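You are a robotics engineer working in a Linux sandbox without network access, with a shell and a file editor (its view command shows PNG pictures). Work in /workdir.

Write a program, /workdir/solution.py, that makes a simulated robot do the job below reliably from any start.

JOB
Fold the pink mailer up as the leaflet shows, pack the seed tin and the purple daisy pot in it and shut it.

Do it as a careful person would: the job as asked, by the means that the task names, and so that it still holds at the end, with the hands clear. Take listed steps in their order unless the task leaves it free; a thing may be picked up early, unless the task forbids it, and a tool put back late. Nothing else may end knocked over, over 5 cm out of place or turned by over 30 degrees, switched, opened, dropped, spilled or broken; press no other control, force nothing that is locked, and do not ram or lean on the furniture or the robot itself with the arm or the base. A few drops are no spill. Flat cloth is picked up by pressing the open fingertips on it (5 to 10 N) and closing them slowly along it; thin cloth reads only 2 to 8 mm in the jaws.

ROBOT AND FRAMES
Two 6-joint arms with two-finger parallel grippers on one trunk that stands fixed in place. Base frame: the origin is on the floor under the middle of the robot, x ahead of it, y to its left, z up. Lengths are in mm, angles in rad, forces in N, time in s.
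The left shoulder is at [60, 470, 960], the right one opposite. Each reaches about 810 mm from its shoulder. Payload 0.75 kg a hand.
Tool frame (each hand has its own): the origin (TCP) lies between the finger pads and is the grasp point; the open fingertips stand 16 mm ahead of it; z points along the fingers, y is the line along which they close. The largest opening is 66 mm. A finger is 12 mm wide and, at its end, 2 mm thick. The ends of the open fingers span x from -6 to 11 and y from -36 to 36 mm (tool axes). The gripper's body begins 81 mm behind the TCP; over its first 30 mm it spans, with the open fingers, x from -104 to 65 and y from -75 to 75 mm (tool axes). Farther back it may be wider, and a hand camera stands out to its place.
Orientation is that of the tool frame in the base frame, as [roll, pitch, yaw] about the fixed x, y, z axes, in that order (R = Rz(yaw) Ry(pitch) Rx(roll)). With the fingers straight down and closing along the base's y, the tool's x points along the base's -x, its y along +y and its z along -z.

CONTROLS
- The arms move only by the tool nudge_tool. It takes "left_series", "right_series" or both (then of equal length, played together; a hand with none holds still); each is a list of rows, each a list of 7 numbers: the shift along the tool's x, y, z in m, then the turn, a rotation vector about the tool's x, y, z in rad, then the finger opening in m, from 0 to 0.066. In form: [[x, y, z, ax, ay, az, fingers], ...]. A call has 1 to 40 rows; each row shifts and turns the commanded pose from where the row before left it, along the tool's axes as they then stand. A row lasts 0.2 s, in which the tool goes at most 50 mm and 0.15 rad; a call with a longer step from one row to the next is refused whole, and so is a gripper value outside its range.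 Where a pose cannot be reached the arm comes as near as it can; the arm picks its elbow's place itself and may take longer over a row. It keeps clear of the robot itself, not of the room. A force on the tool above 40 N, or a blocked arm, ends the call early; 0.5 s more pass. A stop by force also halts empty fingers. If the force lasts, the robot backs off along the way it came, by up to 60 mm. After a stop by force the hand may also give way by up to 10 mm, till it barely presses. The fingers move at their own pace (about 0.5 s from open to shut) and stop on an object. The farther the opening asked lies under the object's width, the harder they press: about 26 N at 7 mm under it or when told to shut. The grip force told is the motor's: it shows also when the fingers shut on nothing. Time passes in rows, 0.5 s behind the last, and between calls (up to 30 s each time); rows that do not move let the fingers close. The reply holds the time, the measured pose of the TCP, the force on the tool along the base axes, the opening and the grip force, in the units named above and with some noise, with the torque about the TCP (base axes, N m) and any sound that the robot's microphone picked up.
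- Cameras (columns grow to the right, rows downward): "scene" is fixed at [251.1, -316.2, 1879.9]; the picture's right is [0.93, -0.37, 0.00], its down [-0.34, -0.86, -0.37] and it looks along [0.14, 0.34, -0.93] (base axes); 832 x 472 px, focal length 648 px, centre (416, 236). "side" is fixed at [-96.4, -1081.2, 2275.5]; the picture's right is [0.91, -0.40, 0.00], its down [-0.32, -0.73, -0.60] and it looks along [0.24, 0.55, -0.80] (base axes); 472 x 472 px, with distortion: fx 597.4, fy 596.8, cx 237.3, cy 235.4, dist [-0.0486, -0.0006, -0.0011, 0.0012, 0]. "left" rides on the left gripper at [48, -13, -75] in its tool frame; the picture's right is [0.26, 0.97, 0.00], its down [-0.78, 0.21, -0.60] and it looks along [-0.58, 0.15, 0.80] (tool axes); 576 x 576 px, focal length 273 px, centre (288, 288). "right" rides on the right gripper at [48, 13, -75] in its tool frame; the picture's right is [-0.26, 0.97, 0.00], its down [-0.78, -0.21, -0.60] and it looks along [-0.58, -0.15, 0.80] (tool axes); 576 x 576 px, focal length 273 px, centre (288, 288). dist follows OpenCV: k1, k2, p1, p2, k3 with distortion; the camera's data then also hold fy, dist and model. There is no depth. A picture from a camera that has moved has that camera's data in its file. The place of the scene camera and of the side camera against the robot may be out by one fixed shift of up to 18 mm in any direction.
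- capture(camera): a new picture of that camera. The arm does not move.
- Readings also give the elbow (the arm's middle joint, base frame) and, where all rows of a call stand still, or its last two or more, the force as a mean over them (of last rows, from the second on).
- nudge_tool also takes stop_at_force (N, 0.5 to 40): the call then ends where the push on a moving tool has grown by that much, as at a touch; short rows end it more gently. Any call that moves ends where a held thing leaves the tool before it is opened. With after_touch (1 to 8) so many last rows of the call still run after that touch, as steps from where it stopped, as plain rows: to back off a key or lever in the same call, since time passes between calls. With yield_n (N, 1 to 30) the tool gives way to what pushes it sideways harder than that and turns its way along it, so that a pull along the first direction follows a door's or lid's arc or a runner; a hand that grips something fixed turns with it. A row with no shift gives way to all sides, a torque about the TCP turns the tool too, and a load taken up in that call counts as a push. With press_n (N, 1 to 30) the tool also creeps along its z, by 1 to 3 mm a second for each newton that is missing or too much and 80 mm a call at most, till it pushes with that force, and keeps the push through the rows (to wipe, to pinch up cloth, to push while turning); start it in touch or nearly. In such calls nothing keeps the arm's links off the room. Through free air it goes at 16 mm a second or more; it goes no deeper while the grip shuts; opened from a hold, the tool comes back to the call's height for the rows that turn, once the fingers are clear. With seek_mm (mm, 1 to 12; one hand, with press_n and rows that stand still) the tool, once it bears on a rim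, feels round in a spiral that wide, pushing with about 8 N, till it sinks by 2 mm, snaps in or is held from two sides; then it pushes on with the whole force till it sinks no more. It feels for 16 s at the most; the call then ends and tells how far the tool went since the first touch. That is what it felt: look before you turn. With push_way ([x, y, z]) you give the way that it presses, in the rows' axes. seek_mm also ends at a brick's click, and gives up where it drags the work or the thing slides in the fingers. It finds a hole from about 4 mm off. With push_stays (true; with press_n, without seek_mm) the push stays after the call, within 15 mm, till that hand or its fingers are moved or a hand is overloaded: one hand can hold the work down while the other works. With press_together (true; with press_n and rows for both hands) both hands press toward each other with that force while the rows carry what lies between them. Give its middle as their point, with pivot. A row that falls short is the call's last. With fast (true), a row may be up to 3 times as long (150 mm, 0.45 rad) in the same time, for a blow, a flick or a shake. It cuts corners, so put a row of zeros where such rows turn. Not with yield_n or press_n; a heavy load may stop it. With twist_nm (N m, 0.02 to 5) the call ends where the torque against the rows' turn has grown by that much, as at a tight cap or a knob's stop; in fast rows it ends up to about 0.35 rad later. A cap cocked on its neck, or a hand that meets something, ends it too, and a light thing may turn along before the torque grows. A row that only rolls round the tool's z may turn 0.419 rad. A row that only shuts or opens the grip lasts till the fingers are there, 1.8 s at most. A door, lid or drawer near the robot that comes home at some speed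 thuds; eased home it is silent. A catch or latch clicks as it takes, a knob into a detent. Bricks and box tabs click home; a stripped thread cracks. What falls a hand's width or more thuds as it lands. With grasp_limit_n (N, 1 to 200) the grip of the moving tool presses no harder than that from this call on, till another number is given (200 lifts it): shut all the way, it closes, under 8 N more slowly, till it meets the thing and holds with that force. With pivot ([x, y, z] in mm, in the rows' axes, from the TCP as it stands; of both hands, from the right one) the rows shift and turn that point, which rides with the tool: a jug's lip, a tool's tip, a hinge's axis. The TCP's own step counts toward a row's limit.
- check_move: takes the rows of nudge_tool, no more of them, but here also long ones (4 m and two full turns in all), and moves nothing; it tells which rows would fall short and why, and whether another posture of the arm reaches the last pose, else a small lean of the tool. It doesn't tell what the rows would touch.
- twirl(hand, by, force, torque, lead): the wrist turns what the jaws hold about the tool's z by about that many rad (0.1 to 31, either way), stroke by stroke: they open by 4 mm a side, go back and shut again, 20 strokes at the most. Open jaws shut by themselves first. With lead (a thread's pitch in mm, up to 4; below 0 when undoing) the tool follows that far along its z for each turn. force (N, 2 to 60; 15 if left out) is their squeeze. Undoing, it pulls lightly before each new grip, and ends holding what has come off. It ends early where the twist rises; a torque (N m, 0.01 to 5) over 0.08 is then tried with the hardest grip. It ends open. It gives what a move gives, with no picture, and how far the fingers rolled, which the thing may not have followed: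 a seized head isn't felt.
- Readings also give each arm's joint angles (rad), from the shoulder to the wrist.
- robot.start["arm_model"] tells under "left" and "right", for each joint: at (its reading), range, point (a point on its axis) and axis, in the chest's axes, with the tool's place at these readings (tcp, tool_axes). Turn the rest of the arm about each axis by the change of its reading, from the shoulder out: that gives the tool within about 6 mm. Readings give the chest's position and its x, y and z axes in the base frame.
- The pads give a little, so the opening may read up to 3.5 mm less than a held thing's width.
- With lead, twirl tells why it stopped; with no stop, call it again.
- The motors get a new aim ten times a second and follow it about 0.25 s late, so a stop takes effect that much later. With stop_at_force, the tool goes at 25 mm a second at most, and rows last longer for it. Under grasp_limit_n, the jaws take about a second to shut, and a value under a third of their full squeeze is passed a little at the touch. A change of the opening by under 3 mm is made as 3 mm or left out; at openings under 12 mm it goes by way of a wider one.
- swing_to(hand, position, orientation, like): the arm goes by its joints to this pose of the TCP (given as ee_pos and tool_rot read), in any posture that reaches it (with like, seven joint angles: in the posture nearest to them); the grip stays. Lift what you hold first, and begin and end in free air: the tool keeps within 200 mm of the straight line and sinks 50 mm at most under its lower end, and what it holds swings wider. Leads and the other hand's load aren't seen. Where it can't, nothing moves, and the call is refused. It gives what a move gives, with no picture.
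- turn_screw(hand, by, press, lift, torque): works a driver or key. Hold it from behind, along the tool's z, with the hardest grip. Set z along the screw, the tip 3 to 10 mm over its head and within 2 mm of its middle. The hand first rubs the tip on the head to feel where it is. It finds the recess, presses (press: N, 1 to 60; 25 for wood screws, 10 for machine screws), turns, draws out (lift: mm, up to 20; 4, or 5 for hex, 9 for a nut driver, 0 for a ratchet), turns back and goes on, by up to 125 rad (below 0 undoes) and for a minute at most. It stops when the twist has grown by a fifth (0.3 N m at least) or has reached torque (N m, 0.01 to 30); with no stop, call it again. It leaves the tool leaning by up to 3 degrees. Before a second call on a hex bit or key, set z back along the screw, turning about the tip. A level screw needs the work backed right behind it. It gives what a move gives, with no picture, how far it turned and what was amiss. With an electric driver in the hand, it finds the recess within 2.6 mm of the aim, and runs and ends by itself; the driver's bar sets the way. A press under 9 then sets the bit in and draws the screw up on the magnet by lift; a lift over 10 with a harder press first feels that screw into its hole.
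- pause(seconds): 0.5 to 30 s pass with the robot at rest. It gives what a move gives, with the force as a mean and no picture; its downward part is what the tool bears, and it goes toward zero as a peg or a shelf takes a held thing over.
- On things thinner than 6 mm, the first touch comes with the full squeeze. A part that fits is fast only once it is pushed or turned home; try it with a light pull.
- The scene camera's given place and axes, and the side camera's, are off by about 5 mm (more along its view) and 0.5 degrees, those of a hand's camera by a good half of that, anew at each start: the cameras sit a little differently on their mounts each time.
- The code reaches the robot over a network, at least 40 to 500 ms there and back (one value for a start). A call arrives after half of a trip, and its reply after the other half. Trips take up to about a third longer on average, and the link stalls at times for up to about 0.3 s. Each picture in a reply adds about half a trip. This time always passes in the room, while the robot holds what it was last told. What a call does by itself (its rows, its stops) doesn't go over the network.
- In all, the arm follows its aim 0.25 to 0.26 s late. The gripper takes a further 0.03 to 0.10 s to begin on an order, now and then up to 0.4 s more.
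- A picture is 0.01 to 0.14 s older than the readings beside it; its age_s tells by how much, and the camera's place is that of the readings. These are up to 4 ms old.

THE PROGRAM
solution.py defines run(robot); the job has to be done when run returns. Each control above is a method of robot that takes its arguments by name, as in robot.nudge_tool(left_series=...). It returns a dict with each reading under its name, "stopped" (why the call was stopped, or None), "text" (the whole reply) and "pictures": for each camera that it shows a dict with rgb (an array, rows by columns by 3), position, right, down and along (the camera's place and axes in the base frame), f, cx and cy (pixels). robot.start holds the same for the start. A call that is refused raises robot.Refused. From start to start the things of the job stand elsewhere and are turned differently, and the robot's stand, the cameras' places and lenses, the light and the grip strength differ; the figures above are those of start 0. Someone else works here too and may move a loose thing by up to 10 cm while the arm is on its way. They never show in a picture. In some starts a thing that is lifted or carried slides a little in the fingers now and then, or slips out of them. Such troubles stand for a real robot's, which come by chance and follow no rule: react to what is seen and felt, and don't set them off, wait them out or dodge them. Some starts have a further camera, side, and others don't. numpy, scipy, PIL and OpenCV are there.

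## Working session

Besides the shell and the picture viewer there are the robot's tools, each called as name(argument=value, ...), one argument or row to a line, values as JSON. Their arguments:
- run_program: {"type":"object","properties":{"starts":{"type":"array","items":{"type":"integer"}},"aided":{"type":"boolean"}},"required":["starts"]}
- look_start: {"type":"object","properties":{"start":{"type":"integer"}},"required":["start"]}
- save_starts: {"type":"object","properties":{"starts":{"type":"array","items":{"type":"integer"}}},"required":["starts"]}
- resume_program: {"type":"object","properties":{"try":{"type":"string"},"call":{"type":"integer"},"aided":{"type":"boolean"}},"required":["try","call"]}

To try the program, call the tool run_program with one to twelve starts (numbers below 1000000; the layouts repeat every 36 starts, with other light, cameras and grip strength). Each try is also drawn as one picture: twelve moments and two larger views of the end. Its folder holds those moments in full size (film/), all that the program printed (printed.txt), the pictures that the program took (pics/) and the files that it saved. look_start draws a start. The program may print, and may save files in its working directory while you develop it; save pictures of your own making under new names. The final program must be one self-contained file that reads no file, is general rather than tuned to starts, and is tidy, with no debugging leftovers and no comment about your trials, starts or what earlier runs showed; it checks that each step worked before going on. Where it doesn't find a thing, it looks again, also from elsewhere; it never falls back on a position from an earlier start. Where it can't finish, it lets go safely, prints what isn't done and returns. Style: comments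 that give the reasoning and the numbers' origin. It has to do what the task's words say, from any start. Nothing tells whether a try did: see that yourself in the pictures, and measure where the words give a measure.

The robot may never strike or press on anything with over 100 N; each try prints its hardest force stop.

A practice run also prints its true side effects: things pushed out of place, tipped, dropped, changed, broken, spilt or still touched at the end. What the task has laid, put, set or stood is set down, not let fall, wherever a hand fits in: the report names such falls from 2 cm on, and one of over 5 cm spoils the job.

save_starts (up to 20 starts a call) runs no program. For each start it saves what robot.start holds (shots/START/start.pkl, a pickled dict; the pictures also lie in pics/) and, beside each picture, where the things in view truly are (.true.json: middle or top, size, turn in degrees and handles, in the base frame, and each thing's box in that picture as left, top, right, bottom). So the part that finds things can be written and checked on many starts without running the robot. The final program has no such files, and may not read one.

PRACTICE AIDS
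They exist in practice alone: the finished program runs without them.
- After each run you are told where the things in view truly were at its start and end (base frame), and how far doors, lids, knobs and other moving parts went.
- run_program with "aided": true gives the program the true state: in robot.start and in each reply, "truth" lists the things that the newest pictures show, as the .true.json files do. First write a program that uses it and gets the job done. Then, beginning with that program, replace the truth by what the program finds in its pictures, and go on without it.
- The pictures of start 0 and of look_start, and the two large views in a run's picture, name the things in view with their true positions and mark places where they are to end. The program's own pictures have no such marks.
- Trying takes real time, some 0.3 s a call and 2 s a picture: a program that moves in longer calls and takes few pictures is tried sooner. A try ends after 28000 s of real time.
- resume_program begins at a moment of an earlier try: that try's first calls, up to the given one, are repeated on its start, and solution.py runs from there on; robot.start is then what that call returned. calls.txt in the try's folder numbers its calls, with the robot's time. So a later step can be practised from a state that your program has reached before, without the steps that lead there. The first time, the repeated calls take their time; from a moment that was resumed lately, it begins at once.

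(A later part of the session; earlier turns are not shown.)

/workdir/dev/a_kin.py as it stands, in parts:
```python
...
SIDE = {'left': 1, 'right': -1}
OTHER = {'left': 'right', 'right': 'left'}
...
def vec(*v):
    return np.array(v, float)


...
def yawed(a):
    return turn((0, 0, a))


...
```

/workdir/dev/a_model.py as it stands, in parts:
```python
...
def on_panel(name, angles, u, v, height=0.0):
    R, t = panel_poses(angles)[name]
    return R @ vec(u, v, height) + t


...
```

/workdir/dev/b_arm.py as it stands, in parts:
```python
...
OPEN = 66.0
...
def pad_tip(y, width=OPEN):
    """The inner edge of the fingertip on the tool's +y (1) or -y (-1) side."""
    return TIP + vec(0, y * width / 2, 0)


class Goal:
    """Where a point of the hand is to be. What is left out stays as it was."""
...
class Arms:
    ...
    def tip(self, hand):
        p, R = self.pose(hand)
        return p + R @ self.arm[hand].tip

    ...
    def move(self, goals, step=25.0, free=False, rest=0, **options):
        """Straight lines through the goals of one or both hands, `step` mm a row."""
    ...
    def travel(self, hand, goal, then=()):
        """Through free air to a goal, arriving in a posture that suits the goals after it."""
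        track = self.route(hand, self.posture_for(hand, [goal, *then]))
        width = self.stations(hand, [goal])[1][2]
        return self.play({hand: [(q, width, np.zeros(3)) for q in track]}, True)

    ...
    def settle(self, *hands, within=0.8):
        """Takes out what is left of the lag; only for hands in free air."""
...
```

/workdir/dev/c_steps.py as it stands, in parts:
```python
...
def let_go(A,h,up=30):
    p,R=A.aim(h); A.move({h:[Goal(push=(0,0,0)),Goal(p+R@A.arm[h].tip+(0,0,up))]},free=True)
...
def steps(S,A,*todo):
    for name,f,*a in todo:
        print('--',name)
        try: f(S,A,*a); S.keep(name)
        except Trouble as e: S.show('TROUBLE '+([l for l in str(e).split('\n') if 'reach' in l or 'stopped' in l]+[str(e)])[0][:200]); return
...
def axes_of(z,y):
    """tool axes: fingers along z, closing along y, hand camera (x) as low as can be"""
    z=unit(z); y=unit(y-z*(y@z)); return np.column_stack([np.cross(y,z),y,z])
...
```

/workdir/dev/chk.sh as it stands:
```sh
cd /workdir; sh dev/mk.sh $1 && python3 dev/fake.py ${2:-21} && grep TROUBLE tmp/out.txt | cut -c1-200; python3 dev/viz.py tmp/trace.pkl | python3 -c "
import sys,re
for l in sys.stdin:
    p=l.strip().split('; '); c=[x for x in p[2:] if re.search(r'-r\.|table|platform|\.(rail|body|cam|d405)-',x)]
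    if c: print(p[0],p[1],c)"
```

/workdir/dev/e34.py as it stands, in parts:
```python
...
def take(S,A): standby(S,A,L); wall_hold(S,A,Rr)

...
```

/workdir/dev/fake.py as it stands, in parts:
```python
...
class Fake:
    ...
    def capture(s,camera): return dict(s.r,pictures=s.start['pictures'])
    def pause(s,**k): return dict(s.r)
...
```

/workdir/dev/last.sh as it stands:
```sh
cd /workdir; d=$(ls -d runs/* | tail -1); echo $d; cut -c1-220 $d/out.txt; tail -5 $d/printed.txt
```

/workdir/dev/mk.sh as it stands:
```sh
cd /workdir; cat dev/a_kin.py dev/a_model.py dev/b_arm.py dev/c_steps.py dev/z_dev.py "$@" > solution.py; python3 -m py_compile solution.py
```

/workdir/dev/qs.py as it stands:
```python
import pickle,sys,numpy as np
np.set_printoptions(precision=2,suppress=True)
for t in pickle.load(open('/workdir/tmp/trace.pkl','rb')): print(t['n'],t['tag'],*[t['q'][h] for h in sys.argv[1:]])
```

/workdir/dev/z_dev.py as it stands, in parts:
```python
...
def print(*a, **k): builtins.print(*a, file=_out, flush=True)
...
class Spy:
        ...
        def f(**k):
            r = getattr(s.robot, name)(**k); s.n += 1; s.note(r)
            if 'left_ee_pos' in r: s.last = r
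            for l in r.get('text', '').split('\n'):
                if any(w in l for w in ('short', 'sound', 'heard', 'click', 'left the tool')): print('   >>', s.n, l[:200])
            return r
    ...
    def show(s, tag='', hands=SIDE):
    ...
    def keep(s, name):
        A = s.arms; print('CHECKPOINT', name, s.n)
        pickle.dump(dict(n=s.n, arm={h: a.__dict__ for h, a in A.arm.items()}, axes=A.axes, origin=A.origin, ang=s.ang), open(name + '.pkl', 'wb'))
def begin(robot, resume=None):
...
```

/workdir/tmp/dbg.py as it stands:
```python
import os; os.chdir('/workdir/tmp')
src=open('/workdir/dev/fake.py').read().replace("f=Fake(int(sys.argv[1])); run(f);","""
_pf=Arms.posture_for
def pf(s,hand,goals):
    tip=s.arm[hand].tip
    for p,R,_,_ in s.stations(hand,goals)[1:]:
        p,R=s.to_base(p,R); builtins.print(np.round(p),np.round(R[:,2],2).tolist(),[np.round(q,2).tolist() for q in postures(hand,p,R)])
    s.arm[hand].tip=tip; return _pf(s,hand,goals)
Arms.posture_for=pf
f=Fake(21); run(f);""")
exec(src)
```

```bash
cd /workdir; head -n -3 dev/e34.py > dev/e35.py; cat >> dev/e35.py <<'EOF'
def straddle(h,lam,tau,r,dip,gap=0,lean=22,F=0):
    D=np.radians(dip); s=SIDE[h]; ahead=vec(np.cos(D),0,-np.sin(D)); across=vec(np.sin(D),0,np.cos(D)); k=np.radians(lean)
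    R=axes_of(ahead*np.cos(k)-vec(0,s*np.sin(k),0),across); y=-1
    if R[1,0]*s>0: R=R@yawed(np.pi); y=1
    ang={'back':90,'lid':lam,'tuck':tau}; P=on_panel('tuck',ang,223.7+r,8*s,-3)
    X=np.array([on_panel('lid',ang,u,0,-2.5) for u in np.arange(225,170,-1.)])-P; X=X[(X@ahead<=0)|(np.arange(len(X))==0)]
    w=min(OPEN,(X@across).max()+gap); return Goal(P,R,pad_tip(y,w),w,F*vec(-np.cos(np.radians(lam)),0,-np.sin(np.radians(lam))))
def press_lid(h,lam,F=0,w=52):
    g=straddle(h,72,115,16,64); y=-np.sign(g.tip[1]); return Goal(on_panel('lid',{'back':90,'lid':lam},203,8*SIDE[h],-3),g.axes,pad_tip(y,w),w,(0,0,-F))
def shut(S,A,h):
    S.watch=['lid','tuck']; lam,tau=S.ang['lid']+S.ang['back']-90,S.ang['tuck']
    way=[(lam,tau,30,82,14),(lam+2,100,30,82,14),(lam+4,126,30,82,10),(10,126,28,80,0,22,1),(22,126,27,77,0,22,1),(34,126,25,74,0,22,1),(46,126,24,71,0,22,1),(57,126,22,68,0,22,1),(65,121,19,66,0,22,1),(72,115,16,64,0,22,1)]
    G=[straddle(h,*x) for x in way]; g=G[0]
    A.travel(h,Goal(g.point+(0,0,30),g.axes,g.tip,g.width),G+[press_lid(h,90)]); A.settle(h)
    for x,g in zip(way,G): A.move({h:g},step=8); S.show(str(np.round(x[:2])),[h])
    A.move({h:press_lid(h,72,1)},step=6); S.show('let',[h]); S.keep('entered')
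    for a,F in((80,2),(86,3),(90,4),(90,10)): A.move({h:press_lid(h,a,F)},step=4); S.show(f'{a} {F}',[h])
    let_go(A,h,60); S.show('off',[h]); let_go(A,OTHER[h],60); A.take(S.pause(seconds=10)); S.capture(camera='scene'); S.show('end',[h])
def run(robot):
    S,A=begin(robot,'059_start21/wingR')
    steps(S,A,('shut',shut,Rr))
EOF
sh dev/chk.sh dev/e35.py; python3 dev/qs.py right | head -16; cut -c1-100 tmp/out.txt | head -14
```

```text
dry ok 0 0.0
380 TROUBLE the right arm cannot reach [448.8  36.3 974.3] |l [-6.  78.9 67.7] e[-1.  -0.5 -1.3] F[ 1  0 18] |r [  39.3 -127.4  123.8] e[4.4 1.2 0.3] F[ 7  3 -4] w43.9 front=90 back=90 lid=-8 tuck=67 
380 TROUBLE the right arm cannot reach [448.8  36.3 974.3] [ 0.46  0.66  1.65 -1.69 -1.01  1.1 ]
-- shut
380 TROUBLE the right arm cannot reach [448.8  36.3 974.3] |l [-6.  78.9 67.7] e[-1.  -0.5 -1.3] F[ 
```

```bash
cd /workdir; sed -i 's/lean=22,F=0/F=0,lean=28/; s/,0,22,1)/,0,1)/g; s/8\*s,-3/24*s,-3/; s/203,8\*SIDE/203,24*SIDE/; s/,30,82,/,30,80,/g' dev/e35.py; sh dev/chk.sh dev/e35.py; python3 dev/qs.py right | head -16; cut -c1-100 tmp/out.txt | head -14
```

```text
dry ok 0 0.0
380 TROUBLE the right arm cannot reach [448.4  18.9 973.9] |l [-6.  78.9 67.7] e[-1.  -0.5 -1.3] F[ 1  0 18] |r [  39.3 -127.4  123.8] e[4.4 1.2 0.3] F[ 7  3 -4] w43.9 front=90 back=90 lid=-8 tuck=67 
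380 TROUBLE the right arm cannot reach [448.4  18.9 973.9] [ 0.46  0.66  1.65 -1.69 -1.01  1.1 ]
-- shut
380 TROUBLE the right arm cannot reach [448.4  18.9 973.9] |l [-6.  78.9 67.7] e[-1.  -0.5 -1.3] F[ 
```

```bash
cd /workdir; python3 tmp/dbg.py | head -14
```

```text
[448.  19. 974.] [0.14, 0.47, -0.87] [[0.83, 0.67, 0.93, 0.24, 1.08, 2.27], [0.83, 0.67, 0.93, -2.9, -1.08, -0.87]]
[448.  19. 944.] [0.14, 0.47, -0.87] [[0.83, 0.68, 1.01, 0.26, 0.99, 2.24], [0.83, 0.68, 1.01, -2.88, -0.99, -0.9]]
[443.  19. 928.] [0.14, 0.47, -0.87] [[0.84, 0.68, 1.07, 0.26, 0.93, 2.23], [0.84, 0.68, 1.07, -2.88, -0.93, -0.91]]
[440.  19. 914.] [0.14, 0.47, -0.87] [[0.84, 0.68, 1.11, 0.27, 0.89, 2.22], [0.84, 0.68, 1.11, -2.87, -0.89, -0.92]]
[412.  18. 906.] [0.14, 0.47, -0.87] [[0.88, 0.62, 1.25, 0.27, 0.8, 2.25], [0.88, 0.62, 1.25, -2.87, -0.8, -0.89]]
[395.  18. 897.] [0.19, 0.47, -0.86] [[0.92, 0.57, 1.37, 0.22, 0.69, 2.28], [0.92, 0.57, 1.37, -2.93, -0.69, -0.86]]
[380.  17. 886.] [0.23, 0.47, -0.85] [[0.96, 0.55, 1.47, 0.15, 0.58, 2.34], [0.96, 0.55, 1.47, -2.99, -0.58, -0.8]]
[368.  17. 872.] [0.28, 0.48, -0.83] [[1.0, 0.54, 1.55, 0.05, 0.47, 2.42], [1.0, 0.54, 1.55, -3.09, -0.47, -0.72]]
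[359.  17. 858.] [0.32, 0.48, -0.82] [[1.03, 0.54, 1.61, -0.08, 0.38, 2.55], [1.03, 0.54, 1.61, 3.06, -0.38, -0.6]]
[352.  17. 848.] [0.35, 0.48, -0.81] [[1.05, 0.55, 1.65, -0.21, 0.32, 2.68], [1.05, 0.55, 1.65, 2.93, -0.32, -0.46]]
[346.  17. 839.] [0.38, 0.48, -0.79] [[1.08, 0.55, 1.68, -0.39, 0.28, 2.85], [1.08, 0.55, 1.68, 2.75, -0.28, -0.29]]
[328.  16. 809.] [0.38, 0.48, -0.79] [[1.11, 0.6, 1.73, -0.65, 0.21, -3.14], [1.11, 0.6, 1.73, 2.49, -0.21, 0.0]]
dry ok 0 0.0
```

```bash
cd /workdir; sed -i 's/if R\[1,0\]\*s>0: R=R@yawed(np.pi); y=1/if R[1,0]*s<0: R=R@yawed(np.pi); y=1/' dev/e35.py; sh dev/chk.sh dev/e35.py; python3 dev/qs.py right | head -16; cut -c1-100 tmp/out.txt | head -14
```

```text
PATH 398 {'l.tip+1-left top': 1, 'l.tip-1-left outer': 1, 'l.tip-1-left top': -1}
dry ok 18 27.8
382 [-8. 67.] [ 0.84  0.7   0.98  0.25  1.01 -0.89]
383 [ -6. 100.] [ 0.84  0.69  1.05  0.26  0.95 -0.89]
384 [ -4. 126.] [ 0.85  0.69  1.09  0.27  0.9  -0.9 ]
385 [ 10 126] [ 0.89  0.63  1.23  0.26  0.82 -0.88]
386 [ 22 126] [ 0.93  0.58  1.35  0.21  0.7  -0.84]
387 [ 34 126] [ 0.97  0.55  1.45  0.14  0.59 -0.79]
388 [ 46 126] [ 1.01  0.54  1.53  0.05  0.49 -0.7 ]
389 [ 57 126] [ 1.04  0.55  1.59 -0.09  0.39 -0.58]
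390 [ 65 121] [ 1.06  0.55  1.63 -0.22  0.34 -0.46]
391 [ 72 115] [ 1.08  0.56  1.67 -0.39  0.29 -0.29]
392 let [ 1.11  0.55  1.7  -0.47  0.28 -0.18]
393 80 2 [ 1.12  0.57  1.71 -0.54  0.25 -0.11]
394 86 3 [ 1.12  0.59  1.72 -0.59  0.23 -0.05]
395 90 4 [ 1.12  0.6   1.72 -0.63  0.22 -0.01]
396 90 10 [ 1.12  0.6   1.72 -0.63  0.22 -0.01]
397 off [ 1.12  0.48  1.69 -0.39  0.35 -0.27]
-- shut
382 [-8. 67.] |r [ 45.6 -24.  188.4] e[ 0.  0. -0.] F[0 1 0] w37.1091539118636 front=90 back=90 lid=
383 [ -6. 100.] |r [ 35.7 -24.  171.6] e[-0. -0. -0.] F[0 1 0] w46.2338153142795 lid? tuck?
384 [ -4. 126.] |r [ 35.1 -24.  157.7] e[-0.  0. -0.] F[0 1 0] w41.75789382584969 lid? tuck?
385 [ 10 126] |r [ 14.2 -24.  151.5] e[0. 0. 0.] F[0 1 0] w26.915831599375963 lid? tuck?
386 [ 22 126] |r [ -2.1 -24.  142.2] e[-0. -0. -0.] F[0 1 0] w26.29487985325615 lid? tuck?
387 [ 34 126] |r [-15.9 -24.  130.7] e[-0. -0. -0.] F[0 1 0] w25.586958370361014 lid? tuck?
388 [ 46 126] |r [-27.6 -24.  115.8] e[-0. -0. -0.] F[0 1 0] w26.555882720612402 lid? tuck?
389 [ 57 126] |r [-35.7 -24.  101.3] e[-0.  0. -0.] F[0 1 0] w26.787849649799792 lid? tuck?
390 [ 65 121] |r [-41.9 -24.   91.4] e[0. 0. 0.] F[0 1 0] w26.81592440863192 lid? tuck?
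391 [ 72 115] |r [-46.6 -24.   82.5] e[ 0. -0. -0.] F[0 1 0] w26.111305591947342 lid? tuck?
392 let |r [-25.  -24.   95.2] e[ 0. -0.  0.] F[0 1 0] w52.0 lid? tuck?
CHECKPOINT entered 392
393 80 2 |r [-28.2 -24.   83.9] e[-0. -0.  0.] F[0 1 0] w52.0 lid? tuck?
```

resume_program(
  try="059_start21",
  call=380,
  aided=true,
)

```text
start 21: the program ran to its end; ended at 898 s after 23 calls; force stops 0; side effects: none; picture: runs/060_start21/film.png
truly, at the start (base frame, mm): pink mailer middle [344.0, 71.0, 741.0], turned -89.0 degrees; seed tin middle [460.0, -129.0, 749.0], turned 55.0 degrees; pink mailer inside top [348.0, 71.0, 743.0], turned -89.0 degrees; purple daisy pot middle [611.0, -109.0, 758.0], turned -142.0 degrees; pink mailer left back ear middle [427.0, 176.0, 741.0], turned to 0.0 degrees (shut 90.0, open 0.0); pink mailer left outer wall middle [342.0, 187.0, 741.0], turned to -0.0 degrees (shut 90.0, open 0.0); pink mailer left wall top middle [341.0, 223.0, 741.0], turned to 0.0 degrees (shut 90.0, open 0.0); pink mailer back wall middle [430.0, 73.0, 741.0], turned to -0.0 degrees (shut 90.0, open 0.0); pink mailer left inner wall middle [341.0, 258.0, 741.0], turned to 0.0 degrees (shut 90.0, open 0.0); pink mailer left front ear middle [257.0, 174.0, 741.0], turned to -0.0 degrees (shut 90.0, open 0.0); pink mailer left lid wing middle [514.0, 170.0, 741.0], turned to 0.0 degrees (shut 90.0, open 0.0); pink mailer front wall middle [258.0, 70.0, 741.0], turned to -0.0 degrees (shut 90.0, open 0.0); pink mailer lid middle [515.0, 74.0, 741.0], turned to -0.0 degrees (shut 90.0, open 0.0); pink mailer right back ear middle [430.0, -31.0, 741.0], turned to 0.0 degrees (shut 90.0, open 0.0); pink mailer right outer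 wall middle [345.0, -45.0, 741.0], turned to -0.0 degrees (shut 90.0, open 0.0); pink mailer right lid wing middle [517.0, -22.0, 741.0], turned to 0.0 degrees (shut 90.0, open 0.0)
truly, at the end (base frame, mm): pink mailer middle [386.0, 51.0, 741.0], turned -89.0 degrees; seed tin middle [384.0, 35.0, 752.0], turned 45.0 degrees; pink mailer inside top [390.0, 51.0, 743.0], turned -89.0 degrees; purple daisy pot middle [409.0, 81.0, 761.0], turned -128.0 degrees; pink mailer left wall top middle [384.0, 131.0, 807.0], turned to 85.6 degrees (shut 90.0, open 0.0); pink mailer lid middle [386.0, 51.0, 804.0], turned to 91.3 degrees (shut 90.0, open 0.0); pink mailer right wall top middle [388.0, -29.0, 807.0], turned to 81.1 degrees (shut 90.0, open 0.0); pink mailer left lid wing middle [385.0, 122.0, 780.0], turned to 92.1 degrees (shut 90.0, open 0.0); pink mailer front wall middle [332.0, 50.0, 774.0], turned to 89.2 degrees (shut 90.0, open 0.0); pink mailer tuck flap middle [335.0, 50.0, 773.0], turned to 88.3 degrees (shut 90.0, open 0.0); pink mailer left inner wall middle [384.0, 128.0, 775.0], turned to 93.7 degrees (shut 90.0, open 0.0); pink mailer left outer wall middle [384.0, 135.0, 774.0], turned to 89.6 degrees (shut 90.0, open 0.0); pink mailer right front ear middle [358.0, -30.0, 773.0], turned to 89.8 degrees (shut 90.0, open 0.0); pink mailer right lid wing middle [389.0, -19.0, 780.0], turned to 93.4 degrees (shut 90.0, open 0.0); pink mailer right inner wall middle [388.0, -25.0, 776.0], turned to 98.2 degrees (shut 90.0, open 0.0); pink mailer right outer wall middle [388.0, -32.0, 774.0], turned to 89.6 degrees (shut 90.0, open 0.0)
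truly, parts that move: pink mailer left back ear turns from 90 (shut) to 0 (open) degrees: 0 at the start, 0 to 0 on the way, 0 at the end; pink mailer left outer wall turns from 90 (shut) to 0 (open) degrees: -0 at the start, -0 to 90.4 on the way, 89.6 at the end; pink mailer left wall top turns from 90 (shut) to 0 (open) degrees: 0 at the start, 0 to 86.7 on the way, 85.6 at the end; pink mailer back wall turns from 90 (shut) to 0 (open) degrees: -0 at the start, -0 to 91.2 on the way, 91.2 at the end; pink mailer left inner wall turns from 90 (shut) to 0 (open) degrees: 0 at the start, 0 to 97.9 on the way, 93.7 at the end; pink mailer left front ear turns from 90 (shut) to 0 (open) degrees: -0 at the start, -0 to 90 on the way, 89.9 at the end; pink mailer left lid wing turns from 90 (shut) to 0 (open) degrees: 0 at the start, 0 to 92.2 on the way, 92.1 at the end; pink mailer front wall turns from 90 (shut) to 0 (open) degrees: -0 at the start, -0 to 90.2 on the way, 89.2 at the end
```

```bash
cd /workdir; sh dev/last.sh | cut -c1-200
```

```text
runs/060_start21
-- shut
385 [-8. 67.] |r [ 45.3 -22.9 188.7] e[-0.3  1.1  0.4] F[2 2 3] w36.7 box[0 0 1] -0 0 front=90 back=90 lid=-8 tuck=67 LO=90 LT=87 LI=94 LFE=90 LBE=90 LW=92 RO=89 RT=81 RI=98 RFE=90 RBE=90 RW=94
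386 [ -6. 100.] |r [ 38.  -23.7 178.2] e[2.3 0.3 6.7] F[10  8  1] w46.6 box[0 0 1] -0 0 lid=-4 tuck=83
387 [ -4. 126.] |r [ 40.8 -23.3 164.2] e[5.8 0.7 6.6] F[1 0 7] w40.5 box[0 0 1] -0 0 lid=-5 tuck=119
388 [ 10 126] |r [ 14.5 -22.2 158.1] e[0.3 1.8 6.6] F[7 7 3] w27.0 box[0 0 1] -0 0 back=91 lid=7 tuck=116
389 [ 22 126] |r [ -2.4 -21.6 151.6] e[-0.3  2.4  9.4] F[6 8 3] w27.5 box[0 0 1] -0 0 lid=17 tuck=112
390 [ 34 126] |r [-16.5 -21.1 141.2] e[-0.5  2.9 10.5] F[5 7 3] w25.6 box[0 0 1] -0 0 lid=28 tuck=111
391 [ 46 126] |r [-30.1 -18.8 124.8] e[-2.4  5.2  9. ] F[3 5 4] w25.6 box[0 0 1] -0 0 lid=41 tuck=114 RW=93
392 [ 57 126] |r [-42.7 -18.  104.9] e[-7.   6.   3.6] F[-1  1  7] w25.7 box[0 0 1] -0 0 lid=56 tuck=111
393 [ 65 121] |r [-47.3 -17.7  94.8] e[-5.5  6.3  3.3] F[0 2 5] w25.7 box[0 0 1] -0 0 lid=64 tuck=106
394 [ 72 115] |r [-50.5 -17.9  85.1] e[-3.9  6.1  2.6] F[1 3 4] w25.6 box[0 0 1] -0 0 lid=70 tuck=104
395 let |r [-16.9 -23.6  99.9] e[8.1 0.4 4.7] F[ 6  8 -2] w51.8 box[0 0 1] -0 0 lid=65 tuck=106
CHECKPOINT entered 395
396 80 2 |r [-23.4 -25.1  83.9] e[ 4.8 -1.1 -0. ] F[1 3 4] w51.8 box[0 0 1] -0 0 lid=78 tuck=100
397 86 3 |r [-25.4 -26.3  73.4] e[ 4.2 -2.3 -1.8] F[1 1 5] w51.8 box[0 0 1] -0 0 front=89 lid=86 tuck=94
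398 90 4 |r [-26.2 -26.6  67.2] e[ 3.8 -2.6 -2.2] F[1 2 4] w51.8 box[0 0 1] -0 0 lid=91 tuck=89
399 90 10 |r [-27.4 -27.1  65.2] e[ 2.6 -3.1 -4.2] F[ 3  4 10] w52.7 box[0 0 1] -0 0 tuck=88
400 off |r [-27.5 -23.3 130.6] e[2.5 0.7 1.2] F[ 0  0 -5] w51.7 box[0 0 1] -0 0
403 end |r [-26.7 -21.6 135.6] e[3.3 2.4 6.2] F[ 1  3 -2] w51.7 box[0 0 1] -0 0 LT=86
CHECKPOINT shut 403
```

View /workdir/runs/060_start21/film.png

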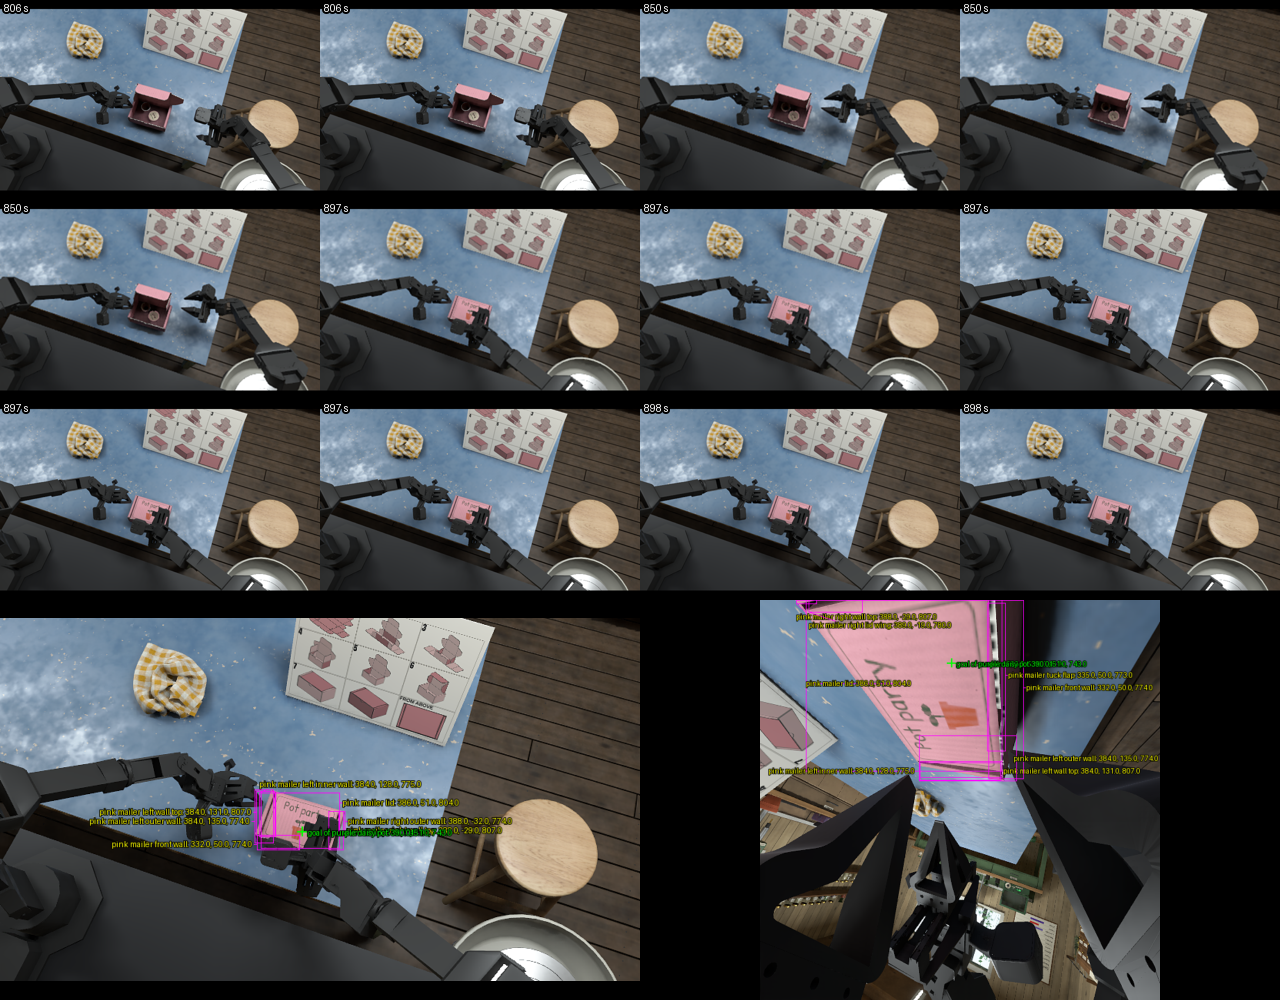

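```bash
cd /workdir; cat dev/e15.py dev/card0.py; cat tmp/kc2.py
```

```text
def carry(S,A):
    A.move({L:P2(40)},free=True); A.move({L:Goal(width=0)},rest=3); d=to_box(A,370,45)
    A.move({L:Goal(A.tip(L)+(d[0],d[1],1))},step=8); A.move({L:Goal(width=30)},rest=2); A.origin=A.origin+A.axes@vec(d[0],d[1],0); S.show('carried',[L]); S.sync()
def front(S,A):
    S.watch=['front']; v=-62; side_hold(S,A,Rr,F=28)
    def W(a,r=64.2,F=8,off=0,w=OPEN,dip=80):
        u,z=arc(a,r,off); fu,fz=arc(a,-F); return Goal((-54-u,v,z),pointing(0,dip,-90),pad_tip(1,w),w,(-fu,0,fz))
    G=[W(a,np.interp(a,[0,20],[64,58])) for a in (3,6,12,18,26,34,42,50,58)]
    friction_lift(S,A,L,vec(-118.2,v,0),vec(-1,0,0),pointing(0,80,-90),G); A.move({L:G}); S.show('58',[L]); S.sync()
    A.move({L:[W(66,58,4,2),W(74,55,0,2),W(82,52,0,2),W(90,50,0,2)]}); S.show('90',[L])
    def V(a,F=0): g=W(a,50,0,2,np.interp(a,[90,120,150],[66,30,3]),np.interp(a,[90,150],[80,68])); g.push=(0,0,-F); return g
    A.move({L:[V(a,(a-90)/9) for a in range(100,151,10)]}); S.show('150',[L])
    A.move({L:V(156,12)},step=5); S.show('156',[L]); A.take(S.pause(seconds=10)); S.show('held',[L])
    A.move({L:[V(a,(a-90)/9) for a in range(150,89,-10)]+[W(78,50,0,6),Goal((-80,v,95))]}); S.show('done',[L]); let_go(A,Rr); expect(S,front=88); S.sync()
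def earsH(S,A,h):
    if A.arm[h].push.any(): let_go(A,h,85)
    floor_hold(S,A,OTHER[h],-35*SIDE[h]); ears(S,A,h)
def shift(S,A,x=385,y=45):
    floor_hold(S,A,Rr,0,14); d=to_box(A,x,y); d[2]=0; p,R=A.aim(Rr)
    A.move({Rr:Goal(p+R@TIP+d,yawed(-np.arctan2(A.axes[1,0],A.axes[0,0]))@R,push=7*unit(d)+(0,0,-14))},step=6); S.show('dragged',[Rr]); let_go(A,Rr,85); S.sync(); print(A.origin)
def run(robot):
    S,A=begin(robot,'030_start21/back2')
    steps(S,A,('shift',shift),('front',front),('earsL',earsH,L),('earsR',earsH,Rr))
import cv2
T_CARD=2.8
def _mirror(half): return half+[(u,-v) for u,v in half[::-1]]
def make_panels():
    P={}
    P['floor']=(None,None,None,[(-54,83.4),(54,83.4),(54,-83.4),(-54,-83.4)])
    P['front']=('floor',(-54,0),(0,1),[(-54,79.85),(-54,-79.85),(-118.2,-79.85),(-118.2,-10),(-111,-7),(-108.2,0),(-111,7),(-118.2,10),(-118.2,79.85)])
    P['back']=('floor',(54,0),(0,-1),[(54,79.85),(119,79.85),(119,-79.85),(54,-79.85)])
    P['lid']=('back',(119,0),(0,-1),[(119,72),(223.7,72),(223.7,-72),(119,-72)])
    P['tuck']=('lid',(223.7,0),(0,-1),_mirror([(223.7,67.8),(261.4,67.8),(271.4,65.1),(279.2,58.5),(283.1,48.5)]))
    for s,n in((1,'L'),(-1,'R')):
        m=lambda pts:[(u,s*v) for u,v in pts]
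        P['outer'+n]=('floor',(0,s*83.4),(s,0),m([(-55.6,83.4),(-55.6,148.2),(55.6,148.2),(55.6,83.4)]))
        P['top'+n]=('outer'+n,(0,s*148.2),(s,0),m([(-51.6,148.2),(-51.5,155.1),(51.5,155.1),(51.6,148.2)]))
        P['inner'+n]=('top'+n,(0,s*155.1),(s,0),m([(-51.5,155.1),(-48.5,218.9),(48.5,218.9),(51.5,155.1)]))
        ear=[(56.5,79.85),(56.5,124.5),(61,130.2),(101.3,130.2),(115.3,105),(116.7,79.85)]
        P['earF'+n]=('front',(0,s*79.85),(s,0),m([(-u,v) for u,v in ear]))
        P['earB'+n]=('back',(0,s*79.85),(s,0),m(ear))
        P['wing'+n]=('lid',(0,s*72),(s,0),m([(121.5,72),(123.4,82.6),(126.8,91.2),(134.7,102.7),(146.8,114.6),(165.9,128.5),(197.8,128.4),(217.8,72)]))
    return P
PANELS=make_panels()
def panel_poses(ang):
    out={}
    for n,(par,pt,ax,_) in PANELS.items():
        if par is None: out[n]=(np.eye(3),np.zeros(3)); continue
        R0,t0=out[par]; c=np.array([*pt,0.]); Q=rv(np.radians(ang.get(n,0))*np.array([*ax,0.]))
        out[n]=(R0@Q,R0@(c-Q@c)+t0)
    return out
def edge_samples(step=4):
    S={}
    for n,(_,_,_,poly) in PANELS.items():
        a=np.array(poly,float); b=np.roll(a,-1,0); sg=np.sign((a[:,0]*b[:,1]-a[:,1]*b[:,0]).sum()); pts=[];nr=[]
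        for p,q in zip(a,b):
            L=np.linalg.norm(q-p); k=max(1,int(L/step)); d=(q-p)/L
            for i in range(k): pts.append([*(p+(q-p)*(i+.5)/k),0]); nr.append([sg*d[1],-sg*d[0],0])
        S[n]=(np.array(pts),np.array(nr))
    return S
SAMPLES=edge_samples()
def project(pic,R,c,X):
    """R: columns right, down, along; c: camera place; both in the frame of X"""
    Y=(X-c)@R; z=np.maximum(Y[...,2],1.0)
    return np.stack([pic['cx']-.5+pic['f']*Y[...,0]/z,pic['cy']-.5+pic['f']*Y[...,1]/z],-1),Y[...,2]
def cam_of(pic):
    R=np.column_stack([pic['right'],pic['down'],pic['along']]); u,_,vt=np.linalg.svd(R)
    return u@vt,np.array(pic['position'],float)
def features(pic):
    im=cv2.GaussianBlur(pic['rgb'].astype('f4'),(0,0),0.7); r,g,b=im[...,0],im[...,1],im[...,2]
    pink=((r-g)/(r+10)>0.13)&(r>85)&(b>0.88*g)
    blue=(b-r>4)&(g>45)
    return dict(d=r-b,pink=pink.astype('f4'),blue=blue.astype('f4'))
def look_up(a,xy): return cv2.remap(a,xy[...,0].astype('f4'),xy[...,1].astype('f4'),cv2.INTER_LINEAR,borderValue=0)
def model_mask(pic,R,c,poses):
    m=np.zeros(pic['rgb'].shape[:2],np.uint8)
    for n,(Q,t) in poses.items():
        X=np.array([[*p,0] for p in PANELS[n][3]],float)@Q.T+t; xy,z=project(pic,R,c,X)
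        if z.min()>15: cv2.fillPoly(m,[np.round(xy*8).astype('i4')],1,shift=3)
    return m
def fit_flat(pic,R,c,ang={},ranges=(40,25,15,8,5,3,3),dbg=None):
    F=features(pic); poses=panel_poses(ang)
    X0=np.vstack([SAMPLES[n][0]@Q.T+t for n,(Q,t) in poses.items()]); N=np.vstack([SAMPLES[n][1]@Q.T for n,(Q,t) in poses.items()])
    M=np.vstack([np.tile(Q[:,2],(len(SAMPLES[n][0]),1)) for n,(Q,t) in poses.items()]); E=np.cross(M,N)
    for rg in ranges:
        mask=model_mask(pic,R,c,poses).astype('f4')
        xy,z=project(pic,R,c,X0); tg=project(pic,R,c,X0+E)[0]-xy; nn=np.stack([tg[:,1],-tg[:,0]],1); nn/=np.linalg.norm(nn,axis=1)[:,None]+1e-9
        nn*=np.sign(((project(pic,R,c,X0+N)[0]-xy)*nn).sum(1))[:,None]
        X=X0+M*(T_CARD/2*np.sign(((project(pic,R,c,X0+M)[0]-xy)*nn).sum(1)))[:,None]
        xy,z=project(pic,R,c,X); h,w=mask.shape
        ok=(z>30)&(xy[:,0]>2)&(xy[:,0]<w-3)&(xy[:,1]>2)&(xy[:,1]<h-3)&(look_up(mask,xy[:,None]+nn[:,None]*np.array([2.5,4,6])[:,None]).max(1)<.1)
        s=np.arange(-rg-3,rg+3.1,.5); L=xy[:,None]+nn[:,None]*s[:,None]
        d=look_up(F['d'],L); pk=look_up(F['pink'],L); bl=look_up(F['blue'],L)
        g=(d[:,5:-7]-d[:,7:-5])*(pk[:,:-12]>.5)*(bl[:,12:]>.5); ss=s[6:-6]
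        k=np.argmax(g/(1+(ss/rg)**2),1); i=np.arange(len(k)); ok&=g[i,k]>8
        kk=np.clip(k[:,None]+np.arange(-3,4),0,len(ss)-1); gw=np.maximum(g[i[:,None],kk],0)**2+1e-6; off=(gw*ss[kk]).sum(1)/gw.sum(1)
        tgt=(xy+nn*off[:,None])[ok]; Xo=X[ok]; no=nn[ok]
        if ok.sum()<20: return R,c,0,99
        for it in range(4):
            r=((project(pic,R,c,Xo)[0]-tgt)*no).sum(1); J=[]
            for j in range(6):
                e=np.zeros(6); e[j]=1e-3 if j<3 else .1
                J.append((((project(pic,rv(e[:3])@R,c+e[3:],Xo)[0]-tgt)*no).sum(1)-r)/e[j])
            J=np.array(J).T; wt=1/(1+(r/max(.6,rg/4))**2)
            dx=-np.linalg.solve(J.T@(J*wt[:,None])+np.diag([300]*3+[.01]*3)*rg,J.T@(wt*r)); R=rv(dx[:3])@R; c=c+dx[3:]
    if dbg is not None: dbg.update(X=Xo,N=N[ok],r=r,xy=tgt,z=z[ok],all=xy)
    return R,c,int((abs(r)<1).sum()),float(np.median(abs(r)))
exec(open('dev/a_kin.py').read()); rv=turn; exec(open('dev/card0.py').read())
import pickle
from scipy.optimize import least_squares
np.set_printoptions(precision=2,suppress=True,linewidth=200)
data=pickle.load(open('runs/005_start21/cal.pkl','rb')); cams=pickle.load(open('tmp/cams21.pkl','rb'))
c0,a=pickle.load(open('tmp/poses.pkl','rb'))[21]; Rb=yawed(a); print(c0,np.degrees(a),len(data))
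for T in (1.5,2.2,2.8,3.4):
    T_CARD=T; out=[];sc=[]
    for (hh,r,pic),(R2,c2) in zip(data,cams):
        R,c,n,med=fit_flat(pic,R2,c2,ranges=(5,3,3)); out.append((R,c)); sc.append((n,med))
    print(T,np.mean(sc,0),np.mean([o[1]-c[1] for o,c in zip(out,cams)],0))
    tb=vec(*c0,740+T/2)
    for h in SIDE:
        D=[]
        for (hh,r,pic),(R2,c2) in zip(data,out):
            if hh!=h: continue
            R,c=cam_of(pic); p=np.array(r[h+'_ee_pos']); Q=Rotation.from_euler('xyz',r[h+'_tool_rot']).as_matrix(); q=np.delete(r[h+'_joint angles'],2)
            q=nearest_posture(h,p,Q,q)
            D.append((q,Q.T@R,Q.T@(c-p),Rb@R2,Rb@c2+tb))
        def fun(x):
            o=[]
            for q,Rm,cm,Rt,ct in D:
                p2,Q2=forward(h,q+x[:6]*.01); R=Q2@rv(x[6:9]*.01)@Rm; c=p2+Q2@(cm+x[9:12])
                o.append(np.r_[ct+Rt@R.T@(p2-c)-p2,np.degrees(turn_of(Rt@R.T))*3])
            return np.r_[np.ravel(o),x[:6]*.1,x[6:9]*1,x[9:12]*.2]
        x=least_squares(fun,np.zeros(12)).x; r=fun(x)[:-12].reshape(-1,6)
        print('  ',h,'rms',np.sqrt((r**2).mean(0))/[1,1,1,3,3,3],'dq',np.degrees(x[:6]*.01),'mount',np.degrees(x[6:9]*.01),x[9:12], 'nom',np.mean([d[2] for d in D],0))
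```

```bash
cd /workdir; python3 - <<'EOF'
import pickle,json,numpy as np,cv2
P=pickle.load(open('tmp/poses.pkl','rb'))
ims=[]
for n in range(36):
    s=pickle.load(open(f'shots/{n}/start.pkl','rb')); T={}
    for c in s['pictures']:
        for t in json.load(open(f'shots/{n}/pics/000_{c}.true.json'))['things']: T[t['name']]=t
    p=s['pictures']['scene']; f=lambda k:np.round(T[k]['centre'][:2]).astype(int).tolist() if k in T else None
    print(n,np.round(P[n][0]).astype(int).tolist(),round(np.degrees(P[n][1])),'tin',f('seed tin'),'pot',f('purple daisy pot'),'cam',np.round(p['position']).astype(int).tolist(),round(p['f']),p['rgb'].shape[1],'d' if 'dist' in p else '','side' if 'side' in s['pictures'] else '')
    if n%3==0: ims.append(cv2.resize(p['rgb'],(416,236),interpolation=cv2.INTER_AREA))
cv2.imwrite('tmp/a.png',np.vstack([np.hstack(ims[i:i+3]) for i in range(0,12,3)])[...,::-1])
EOF
```

```text
0 [319, 202] -8 tin [332, -81] pot [492, 3] cam [251, -316, 1880] 648 832  side
1 [346, 153] -11 tin [590, -151] pot [440, -94] cam [254, -160, 1684] 613 832  side
2 [312, 73] 7 tin [339, -230] pot [468, -77] cam [170, -76, 1694] 444 832  side
3 [367, 128] 19 tin [412, -144] pot [489, -4] cam [7, 59, 1991] 648 832  side
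4 [324, 155] -7 tin [366, -114] pot [537, -58] cam [193, -318, 1872] 648 832  side
5 [344, 59] 16 tin [561, -218] pot [379, -258] cam [-61, 30, 1993] 648 832  side
6 [246, 59] 4 tin [400, -194] pot [528, -151] cam [108, 165, 2072] 648 832  side
7 [384, 85] 22 tin [313, -127] pot [637, -179] cam [462, 81, 1750] 412 832  side
8 [358, 133] 0 tin [311, -159] pot [557, -55] cam [278, -44, 1790] 440 832  side
9 [346, 169] 35 tin [329, -59] pot [543, -61] cam [281, 283, 1695] 490 832  side
10 [316, 40] 24 tin [510, -41] pot [582, -50] cam [193, 39, 1708] 445 832  side
11 [384, 121] 3 tin [320, -158] pot [604, -57] cam [636, 134, 1789] 412 832  side
12 [301, 15] 3 tin [578, -105] pot [452, -187] cam [239, -326, 1717] 631 832  side
13 [345, 136] -24 tin [327, -131] pot [422, -105] cam [223, 74, 1755] 435 832  side
14 [328, 94] -36 tin [320, -174] pot [490, -187] cam [63, 89, 1707] 615 832  side
15 [274, -14] -17 tin [485, -225] pot [383, -258] cam [197, -250, 1686] 561 832  side
16 [243, 57] -12 tin [280, -279] pot [309, -193] cam [188, -266, 1714] 471 832  side
17 [406, 121] 27 tin [353, -91] pot [446, -182] cam [328, 27, 1720] 453 832  side
18 [236, 3] -8 tin [274, -280] pot [469, -247] cam [823, 255, 1456] 483 832  side
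19 [347, 144] 33 tin [525, -200] pot [540, -74] cam [200, -240, 1943] 602 832  side
20 [261, 68] -11 tin [403, -190] pot [408, -107] cam [79, 20, 1717] 484 832  side
21 [344, 71] 1 tin [460, -129] pot [611, -109] cam [100, -74, 1834] 634 832  side
22 [328, 54] 16 tin [302, -198] pot [403, -301] cam [72, -29, 1700] 501 832  side
23 [269, 153] -22 tin [335, -85] pot [467, -119] cam [153, -40, 1662] 460 832  side
24 [331, 73] -5 tin [602, -224] pot [503, -117] cam [208, -114, 1703] 505 832  side
25 [316, 165] 3 tin [494, -2] pot [359, -140] cam [292, -200, 1684] 539 832  side
26 [300, 93] 17 tin [495, -41] pot [446, -139] cam [304, -153, 1713] 648 832  side
27 [385, 114] 31 tin [303, -198] pot [583, -173] cam [283, -82, 1747] 422 832  side
28 [283, -14] 11 tin [502, -223] pot [577, -155] cam [64, -118, 2061] 648 832  side
29 [345, 100] -22 tin [284, -217] pot [400, -142] cam [72, 5, 1737] 509 832  side
30 [304, 130] 1 tin [327, -202] pot [461, -104] cam [-61, 230, 2035] 648 832  side
31 [300, 106] -2 tin [276, -232] pot [466, -96] cam [175, -26, 1752] 406 832  side
32 [311, 166] 5 tin [603, -82] pot [406, -136] cam [327, 446, 1692] 515 832  side
33 [398, 203] 2 tin [549, -132] pot [509, -26] cam [277, -60, 1667] 483 832  side
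34 [284, 84] -31 tin [307, -157] pot [553, -164] cam [143, -20, 1698] 503 832  side
35 [336, 113] 29 tin [444, -239] pot [321, -238] cam [477, 251, 1731] 484 832  side
```

View /workdir/tmp/a.png

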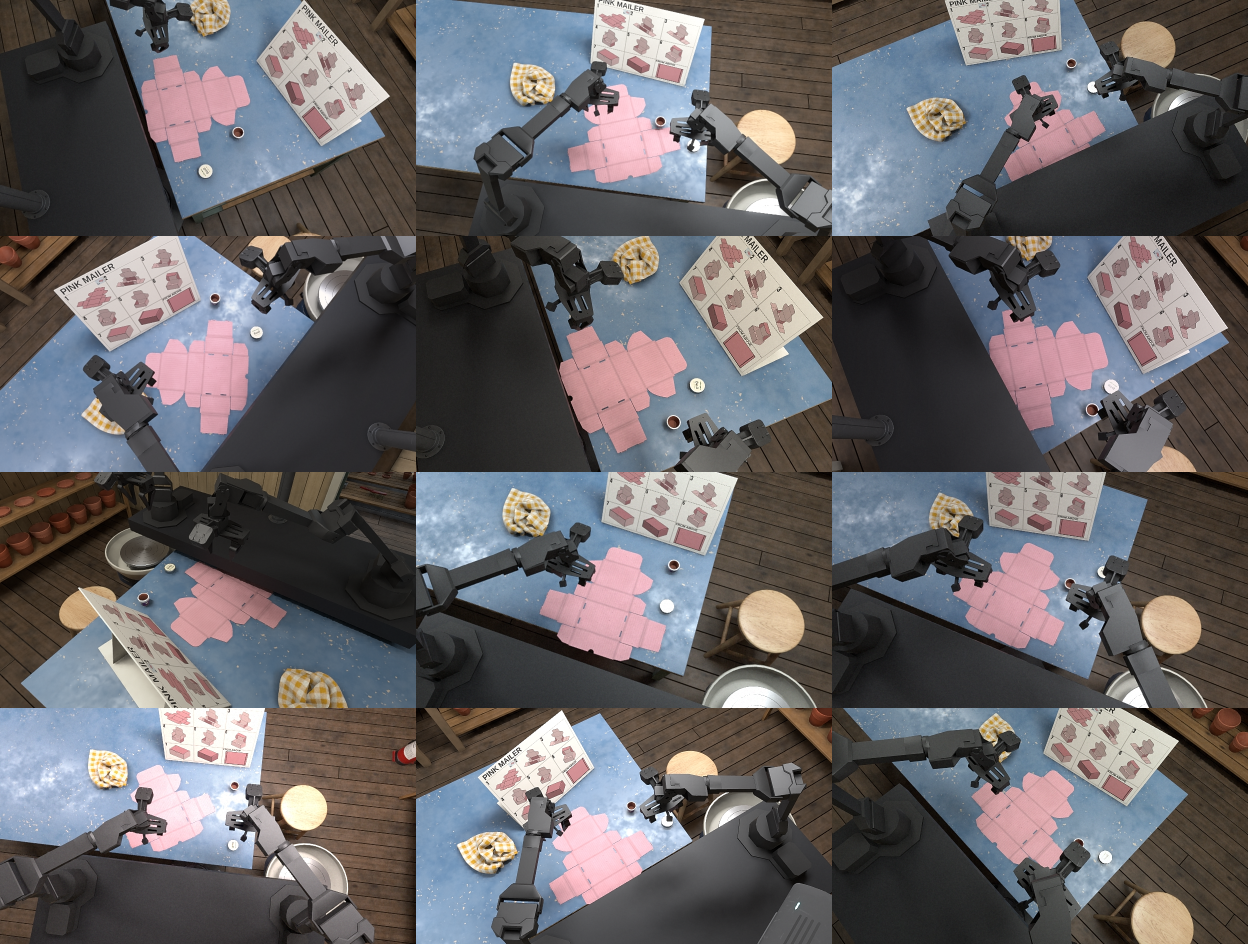

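```bash
cd /workdir; for r in 026 028 030 031 032 033 042 045 053 054; do echo == $r; grep -A1 "left the tool" runs/${r}_start21/out.txt | cut -c1-110; done; ls tmp/*.py; cat runs/030_start21/out.txt | cut -c1-170; cat runs/032_start21/out.txt | cut -c1-170
```

```text
== 026
== 028
== 030
== 031
== 032
== 033
== 042
== 045
== 053
== 054
   >> 282 stopped in row 1 (right hand): the held thing left the tool; the commanded pose is now the measured 
   >> 283 heard: click, click
tmp/ba.py
tmp/col.py
tmp/dbg.py
tmp/fr.py
tmp/fr2.py
tmp/g.py
tmp/hull.py
tmp/kc.py
tmp/kc2.py
tmp/lay.py
tmp/m.py
tmp/pk.py
tmp/rect.py
tmp/s1.py
tmp/s2.py
tmp/s3.py
tmp/s4.py
tmp/st.py
tmp/t.py
tmp/t1.py
tmp/t2.py
-- back2
46 130 |l [-16.9 117.4 104.9] e[ 3.5  7.5 -3.7] F[-1  6 11] w2.0 box[-3  1  1] 1 0 front=1 back=124 lid=-2 LW=-3 RT=2 RFE=1
47 unheld |l [-20.8 114.4 103.8] e[-0.4  4.5 -4.9] F[-1  2  7] w2.0 box[-5 -2  1] 1 0 back=128 lid=-4 RT=1
49 touch |r [ 27.2 -59.1  40. ] e[ 0.5 -4.1 -3.5] F[10  7 -4] box[-2 -1  1] 0 0 lid=-5
50 both |l [-49.2 112.2  78.4] e[2.7 2.3 0.9] F[-1  5  8] w2.0 |r [ 17.7 -61.8  26.4] e[ 6.9 -6.8 -0.5] F[ 4  1 10] box[-9 -5  1] 0 0 back=140 lid=2 LBE=-6 LW=-1 RBE=-6
52 Loff |r [ 16.9 -61.9  25.1] e[ 6.  -6.9 -1.8] F[ 5  2 10] box[-9 -5  1] 0 0 back=142 lid=1 LBE=-11 LW=8 RBE=-12
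56 162 |r [ 16.9 -61.5  22.7] e[ 9.2 -6.5  2. ] F[ 6  2 16] box[-9 -5  1] 0 0 back=145 LBE=-18 RBE=-18
57 170 |r [ 17.6 -61.   20.5] e[12.2 -6.   6.5] F[ 5 -1 19] box[-9 -5  1] 0 0 back=146 LBE=-21 RBE=-21
58 100 |r [ 50.  -54.3  53.4] e[0.7 0.7 2. ] F[-9 -6  2] box[-9 -5  2] -1 0 back=92 LBE=-7 RBE=-7
59 off |r [ 79.4 -71.   73.9] e[1.4 4.  7.5] F[-7 -4 -2] box[-9 -5  2] -1 0 back=86
CHECKPOINT back2 60
-- front
   >> 66 left hand out of reach, approached as far as the arm can: row 2 (row 2: the arm would meet the robot's body; short by 12.0 mm and 0.0 rad)
66 TROUBLE left hand out of reach, approached as far as the arm can: row 2 (row 2: the arm would meet the robot's body; short by 12.0 mm and 0.0 rad) |l [-131.8  -57.9   
-- front2
93 60 |l [-90.  -59.9  33.4] e[-5.3  2.1 -8.2] F[-8 10  1] box[0 0 2] 0 0 front=51 back=81 LBE=-7 LW=8 RT=2 RFE=1 RBE=-7
94 90 |l [-66.6 -64.4  45.8] e[-11.2  -2.4  -4.8] F[-9 11  0] box[ 0 -1  5] 0 2 front=76 RO=2 RT=1 RFE=0
95 140 |l [-19.3 -64.2  36.9] e[-2.1 -2.2  2.8] F[ 2 -3 11] w14.2 box[1 0 2] 0 0 front=132 RO=0
96 156 |l [ -9.5 -64.2  33.5] e[ 0.1 -2.2 10.8] F[ 1  0 23] w14.4 box[1 0 1] 0 0 front=140 LFE=-4 RFE=-6
97 done |l [-77.3 -64.9  96.4] e[ 2.7 -2.9  1.4] F[ 0 -1 -4] box[1 0 2] 0 0 front=74 LFE=-1 RFE=-1
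99 end |l [-30.6 215.7 148.9] e[-0.6  0.7 -1.1] F[ 5 -3 -2] box[1 1 2] -1 0
CHECKPOINT front2 99
-- earsL
106 90 |l [50.6 93.1 34. ] e[14.  10.8  2.4] F[-2  5  5] w24.1 box[0 0 1] -0 0 back=96 LBE=25
107 163 |l [59.3 70.8 30.1] e[ 9.7 11.3  0.7] F[-5  6  4] w9.7 box[-1  0  1] -0 0 lid=-2 LBE=21
108 shut |l [60.3 64.7 29.7] e[5.7 5.2 1.1] F[-3  3  4] box[-1  0  1] -0 0 lid=-1 LBE=20 LW=9
109 off |l [ 39.8 105.9  32.5] e[3.3 1.1 1. ] F[ 7 -2 -6] w24.3 box[-7  3  1] 4 0 LBE=12
113 90 |l [-42.3  87.4  31.7] e[-2.2  5.1 -1.6] F[-6  9  5] w23.9 box[ 4 -2  2] -3 0 front=95 back=84 LFE=29 LBE=9
114 163 |l [-52.1  60.   29.9] e[0.8 0.5 0.1] F[-3  5  3] w10.1 box[ 6 -4  1] -4 0 front=90 LFE=17
115 shut |l [-56.7  60.   27.3] e[ 1.   0.5 -1.1] F[-2  2  3] box[ 6 -4  1] -4 0 front=85 LFE=13
116 off |l [-39.7 103.2  33.9] e[ 0.4 -1.7  0.6] F[ 2 -2 -6] w24.5 box[ 6 -4  1] -4 0 front=87 LFE=16
CHECKPOINT earsL 118
-- earsR
126 90 |r [ 47.8 -95.8  30.4] e[ 12.8 -13.6  -0.2] F[-4 -6  4] w23.9 box[0 0 1] -0 0 front=74 back=96 LFE=12 RBE=22
127 163 |r [ 58.2 -70.1  28.7] e[ 10.  -10.6  -0.5] F[-5 -8  4] w9.5 box[0 0 1] -0 0 lid=0 RBE=21
128 shut |r [ 62.1 -69.4  27.3] e[ 8.9 -9.9 -1.3] F[-6 -8  2] box[0 0 1] -0 0 back=95 RBE=16
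129 off |r [  38.6 -106.6   32.4] e[ 3.6 -1.8  1.8] F[ 8  5 -6] w23.4 box[-3 -2  1] -2 0 back=97 lid=-1 RBE=17 RW=1
133 90 |r [-41.8 -88.1  28.5] e[-1.7 -5.8 -4.8] F[ -7 -12   5] w23.0 box[2 2 2] 2 0 front=94 back=85 LFE=10 RFE=45 RBE=8
134 163 |r [-52.9 -60.5  29.4] e[-0.1 -1.  -0.3] F[-5 -7  5] w10.1 box[6 5 1] 3 0 front=88 back=84 LFE=8 RFE=20
135 shut |r [-58.1 -59.4  28.2] e[-0.4  0.2 -0.2] F[-2 -4  3] box[6 5 1] 3 0 front=83
136 off |r [ -40.  -104.2   35.1] e[0.1 0.6 1.8] F[ 3  3 -6] w22.0 box[6 5 1] 3 0 front=81 RFE=21
CHECKPOINT earsR 138
```

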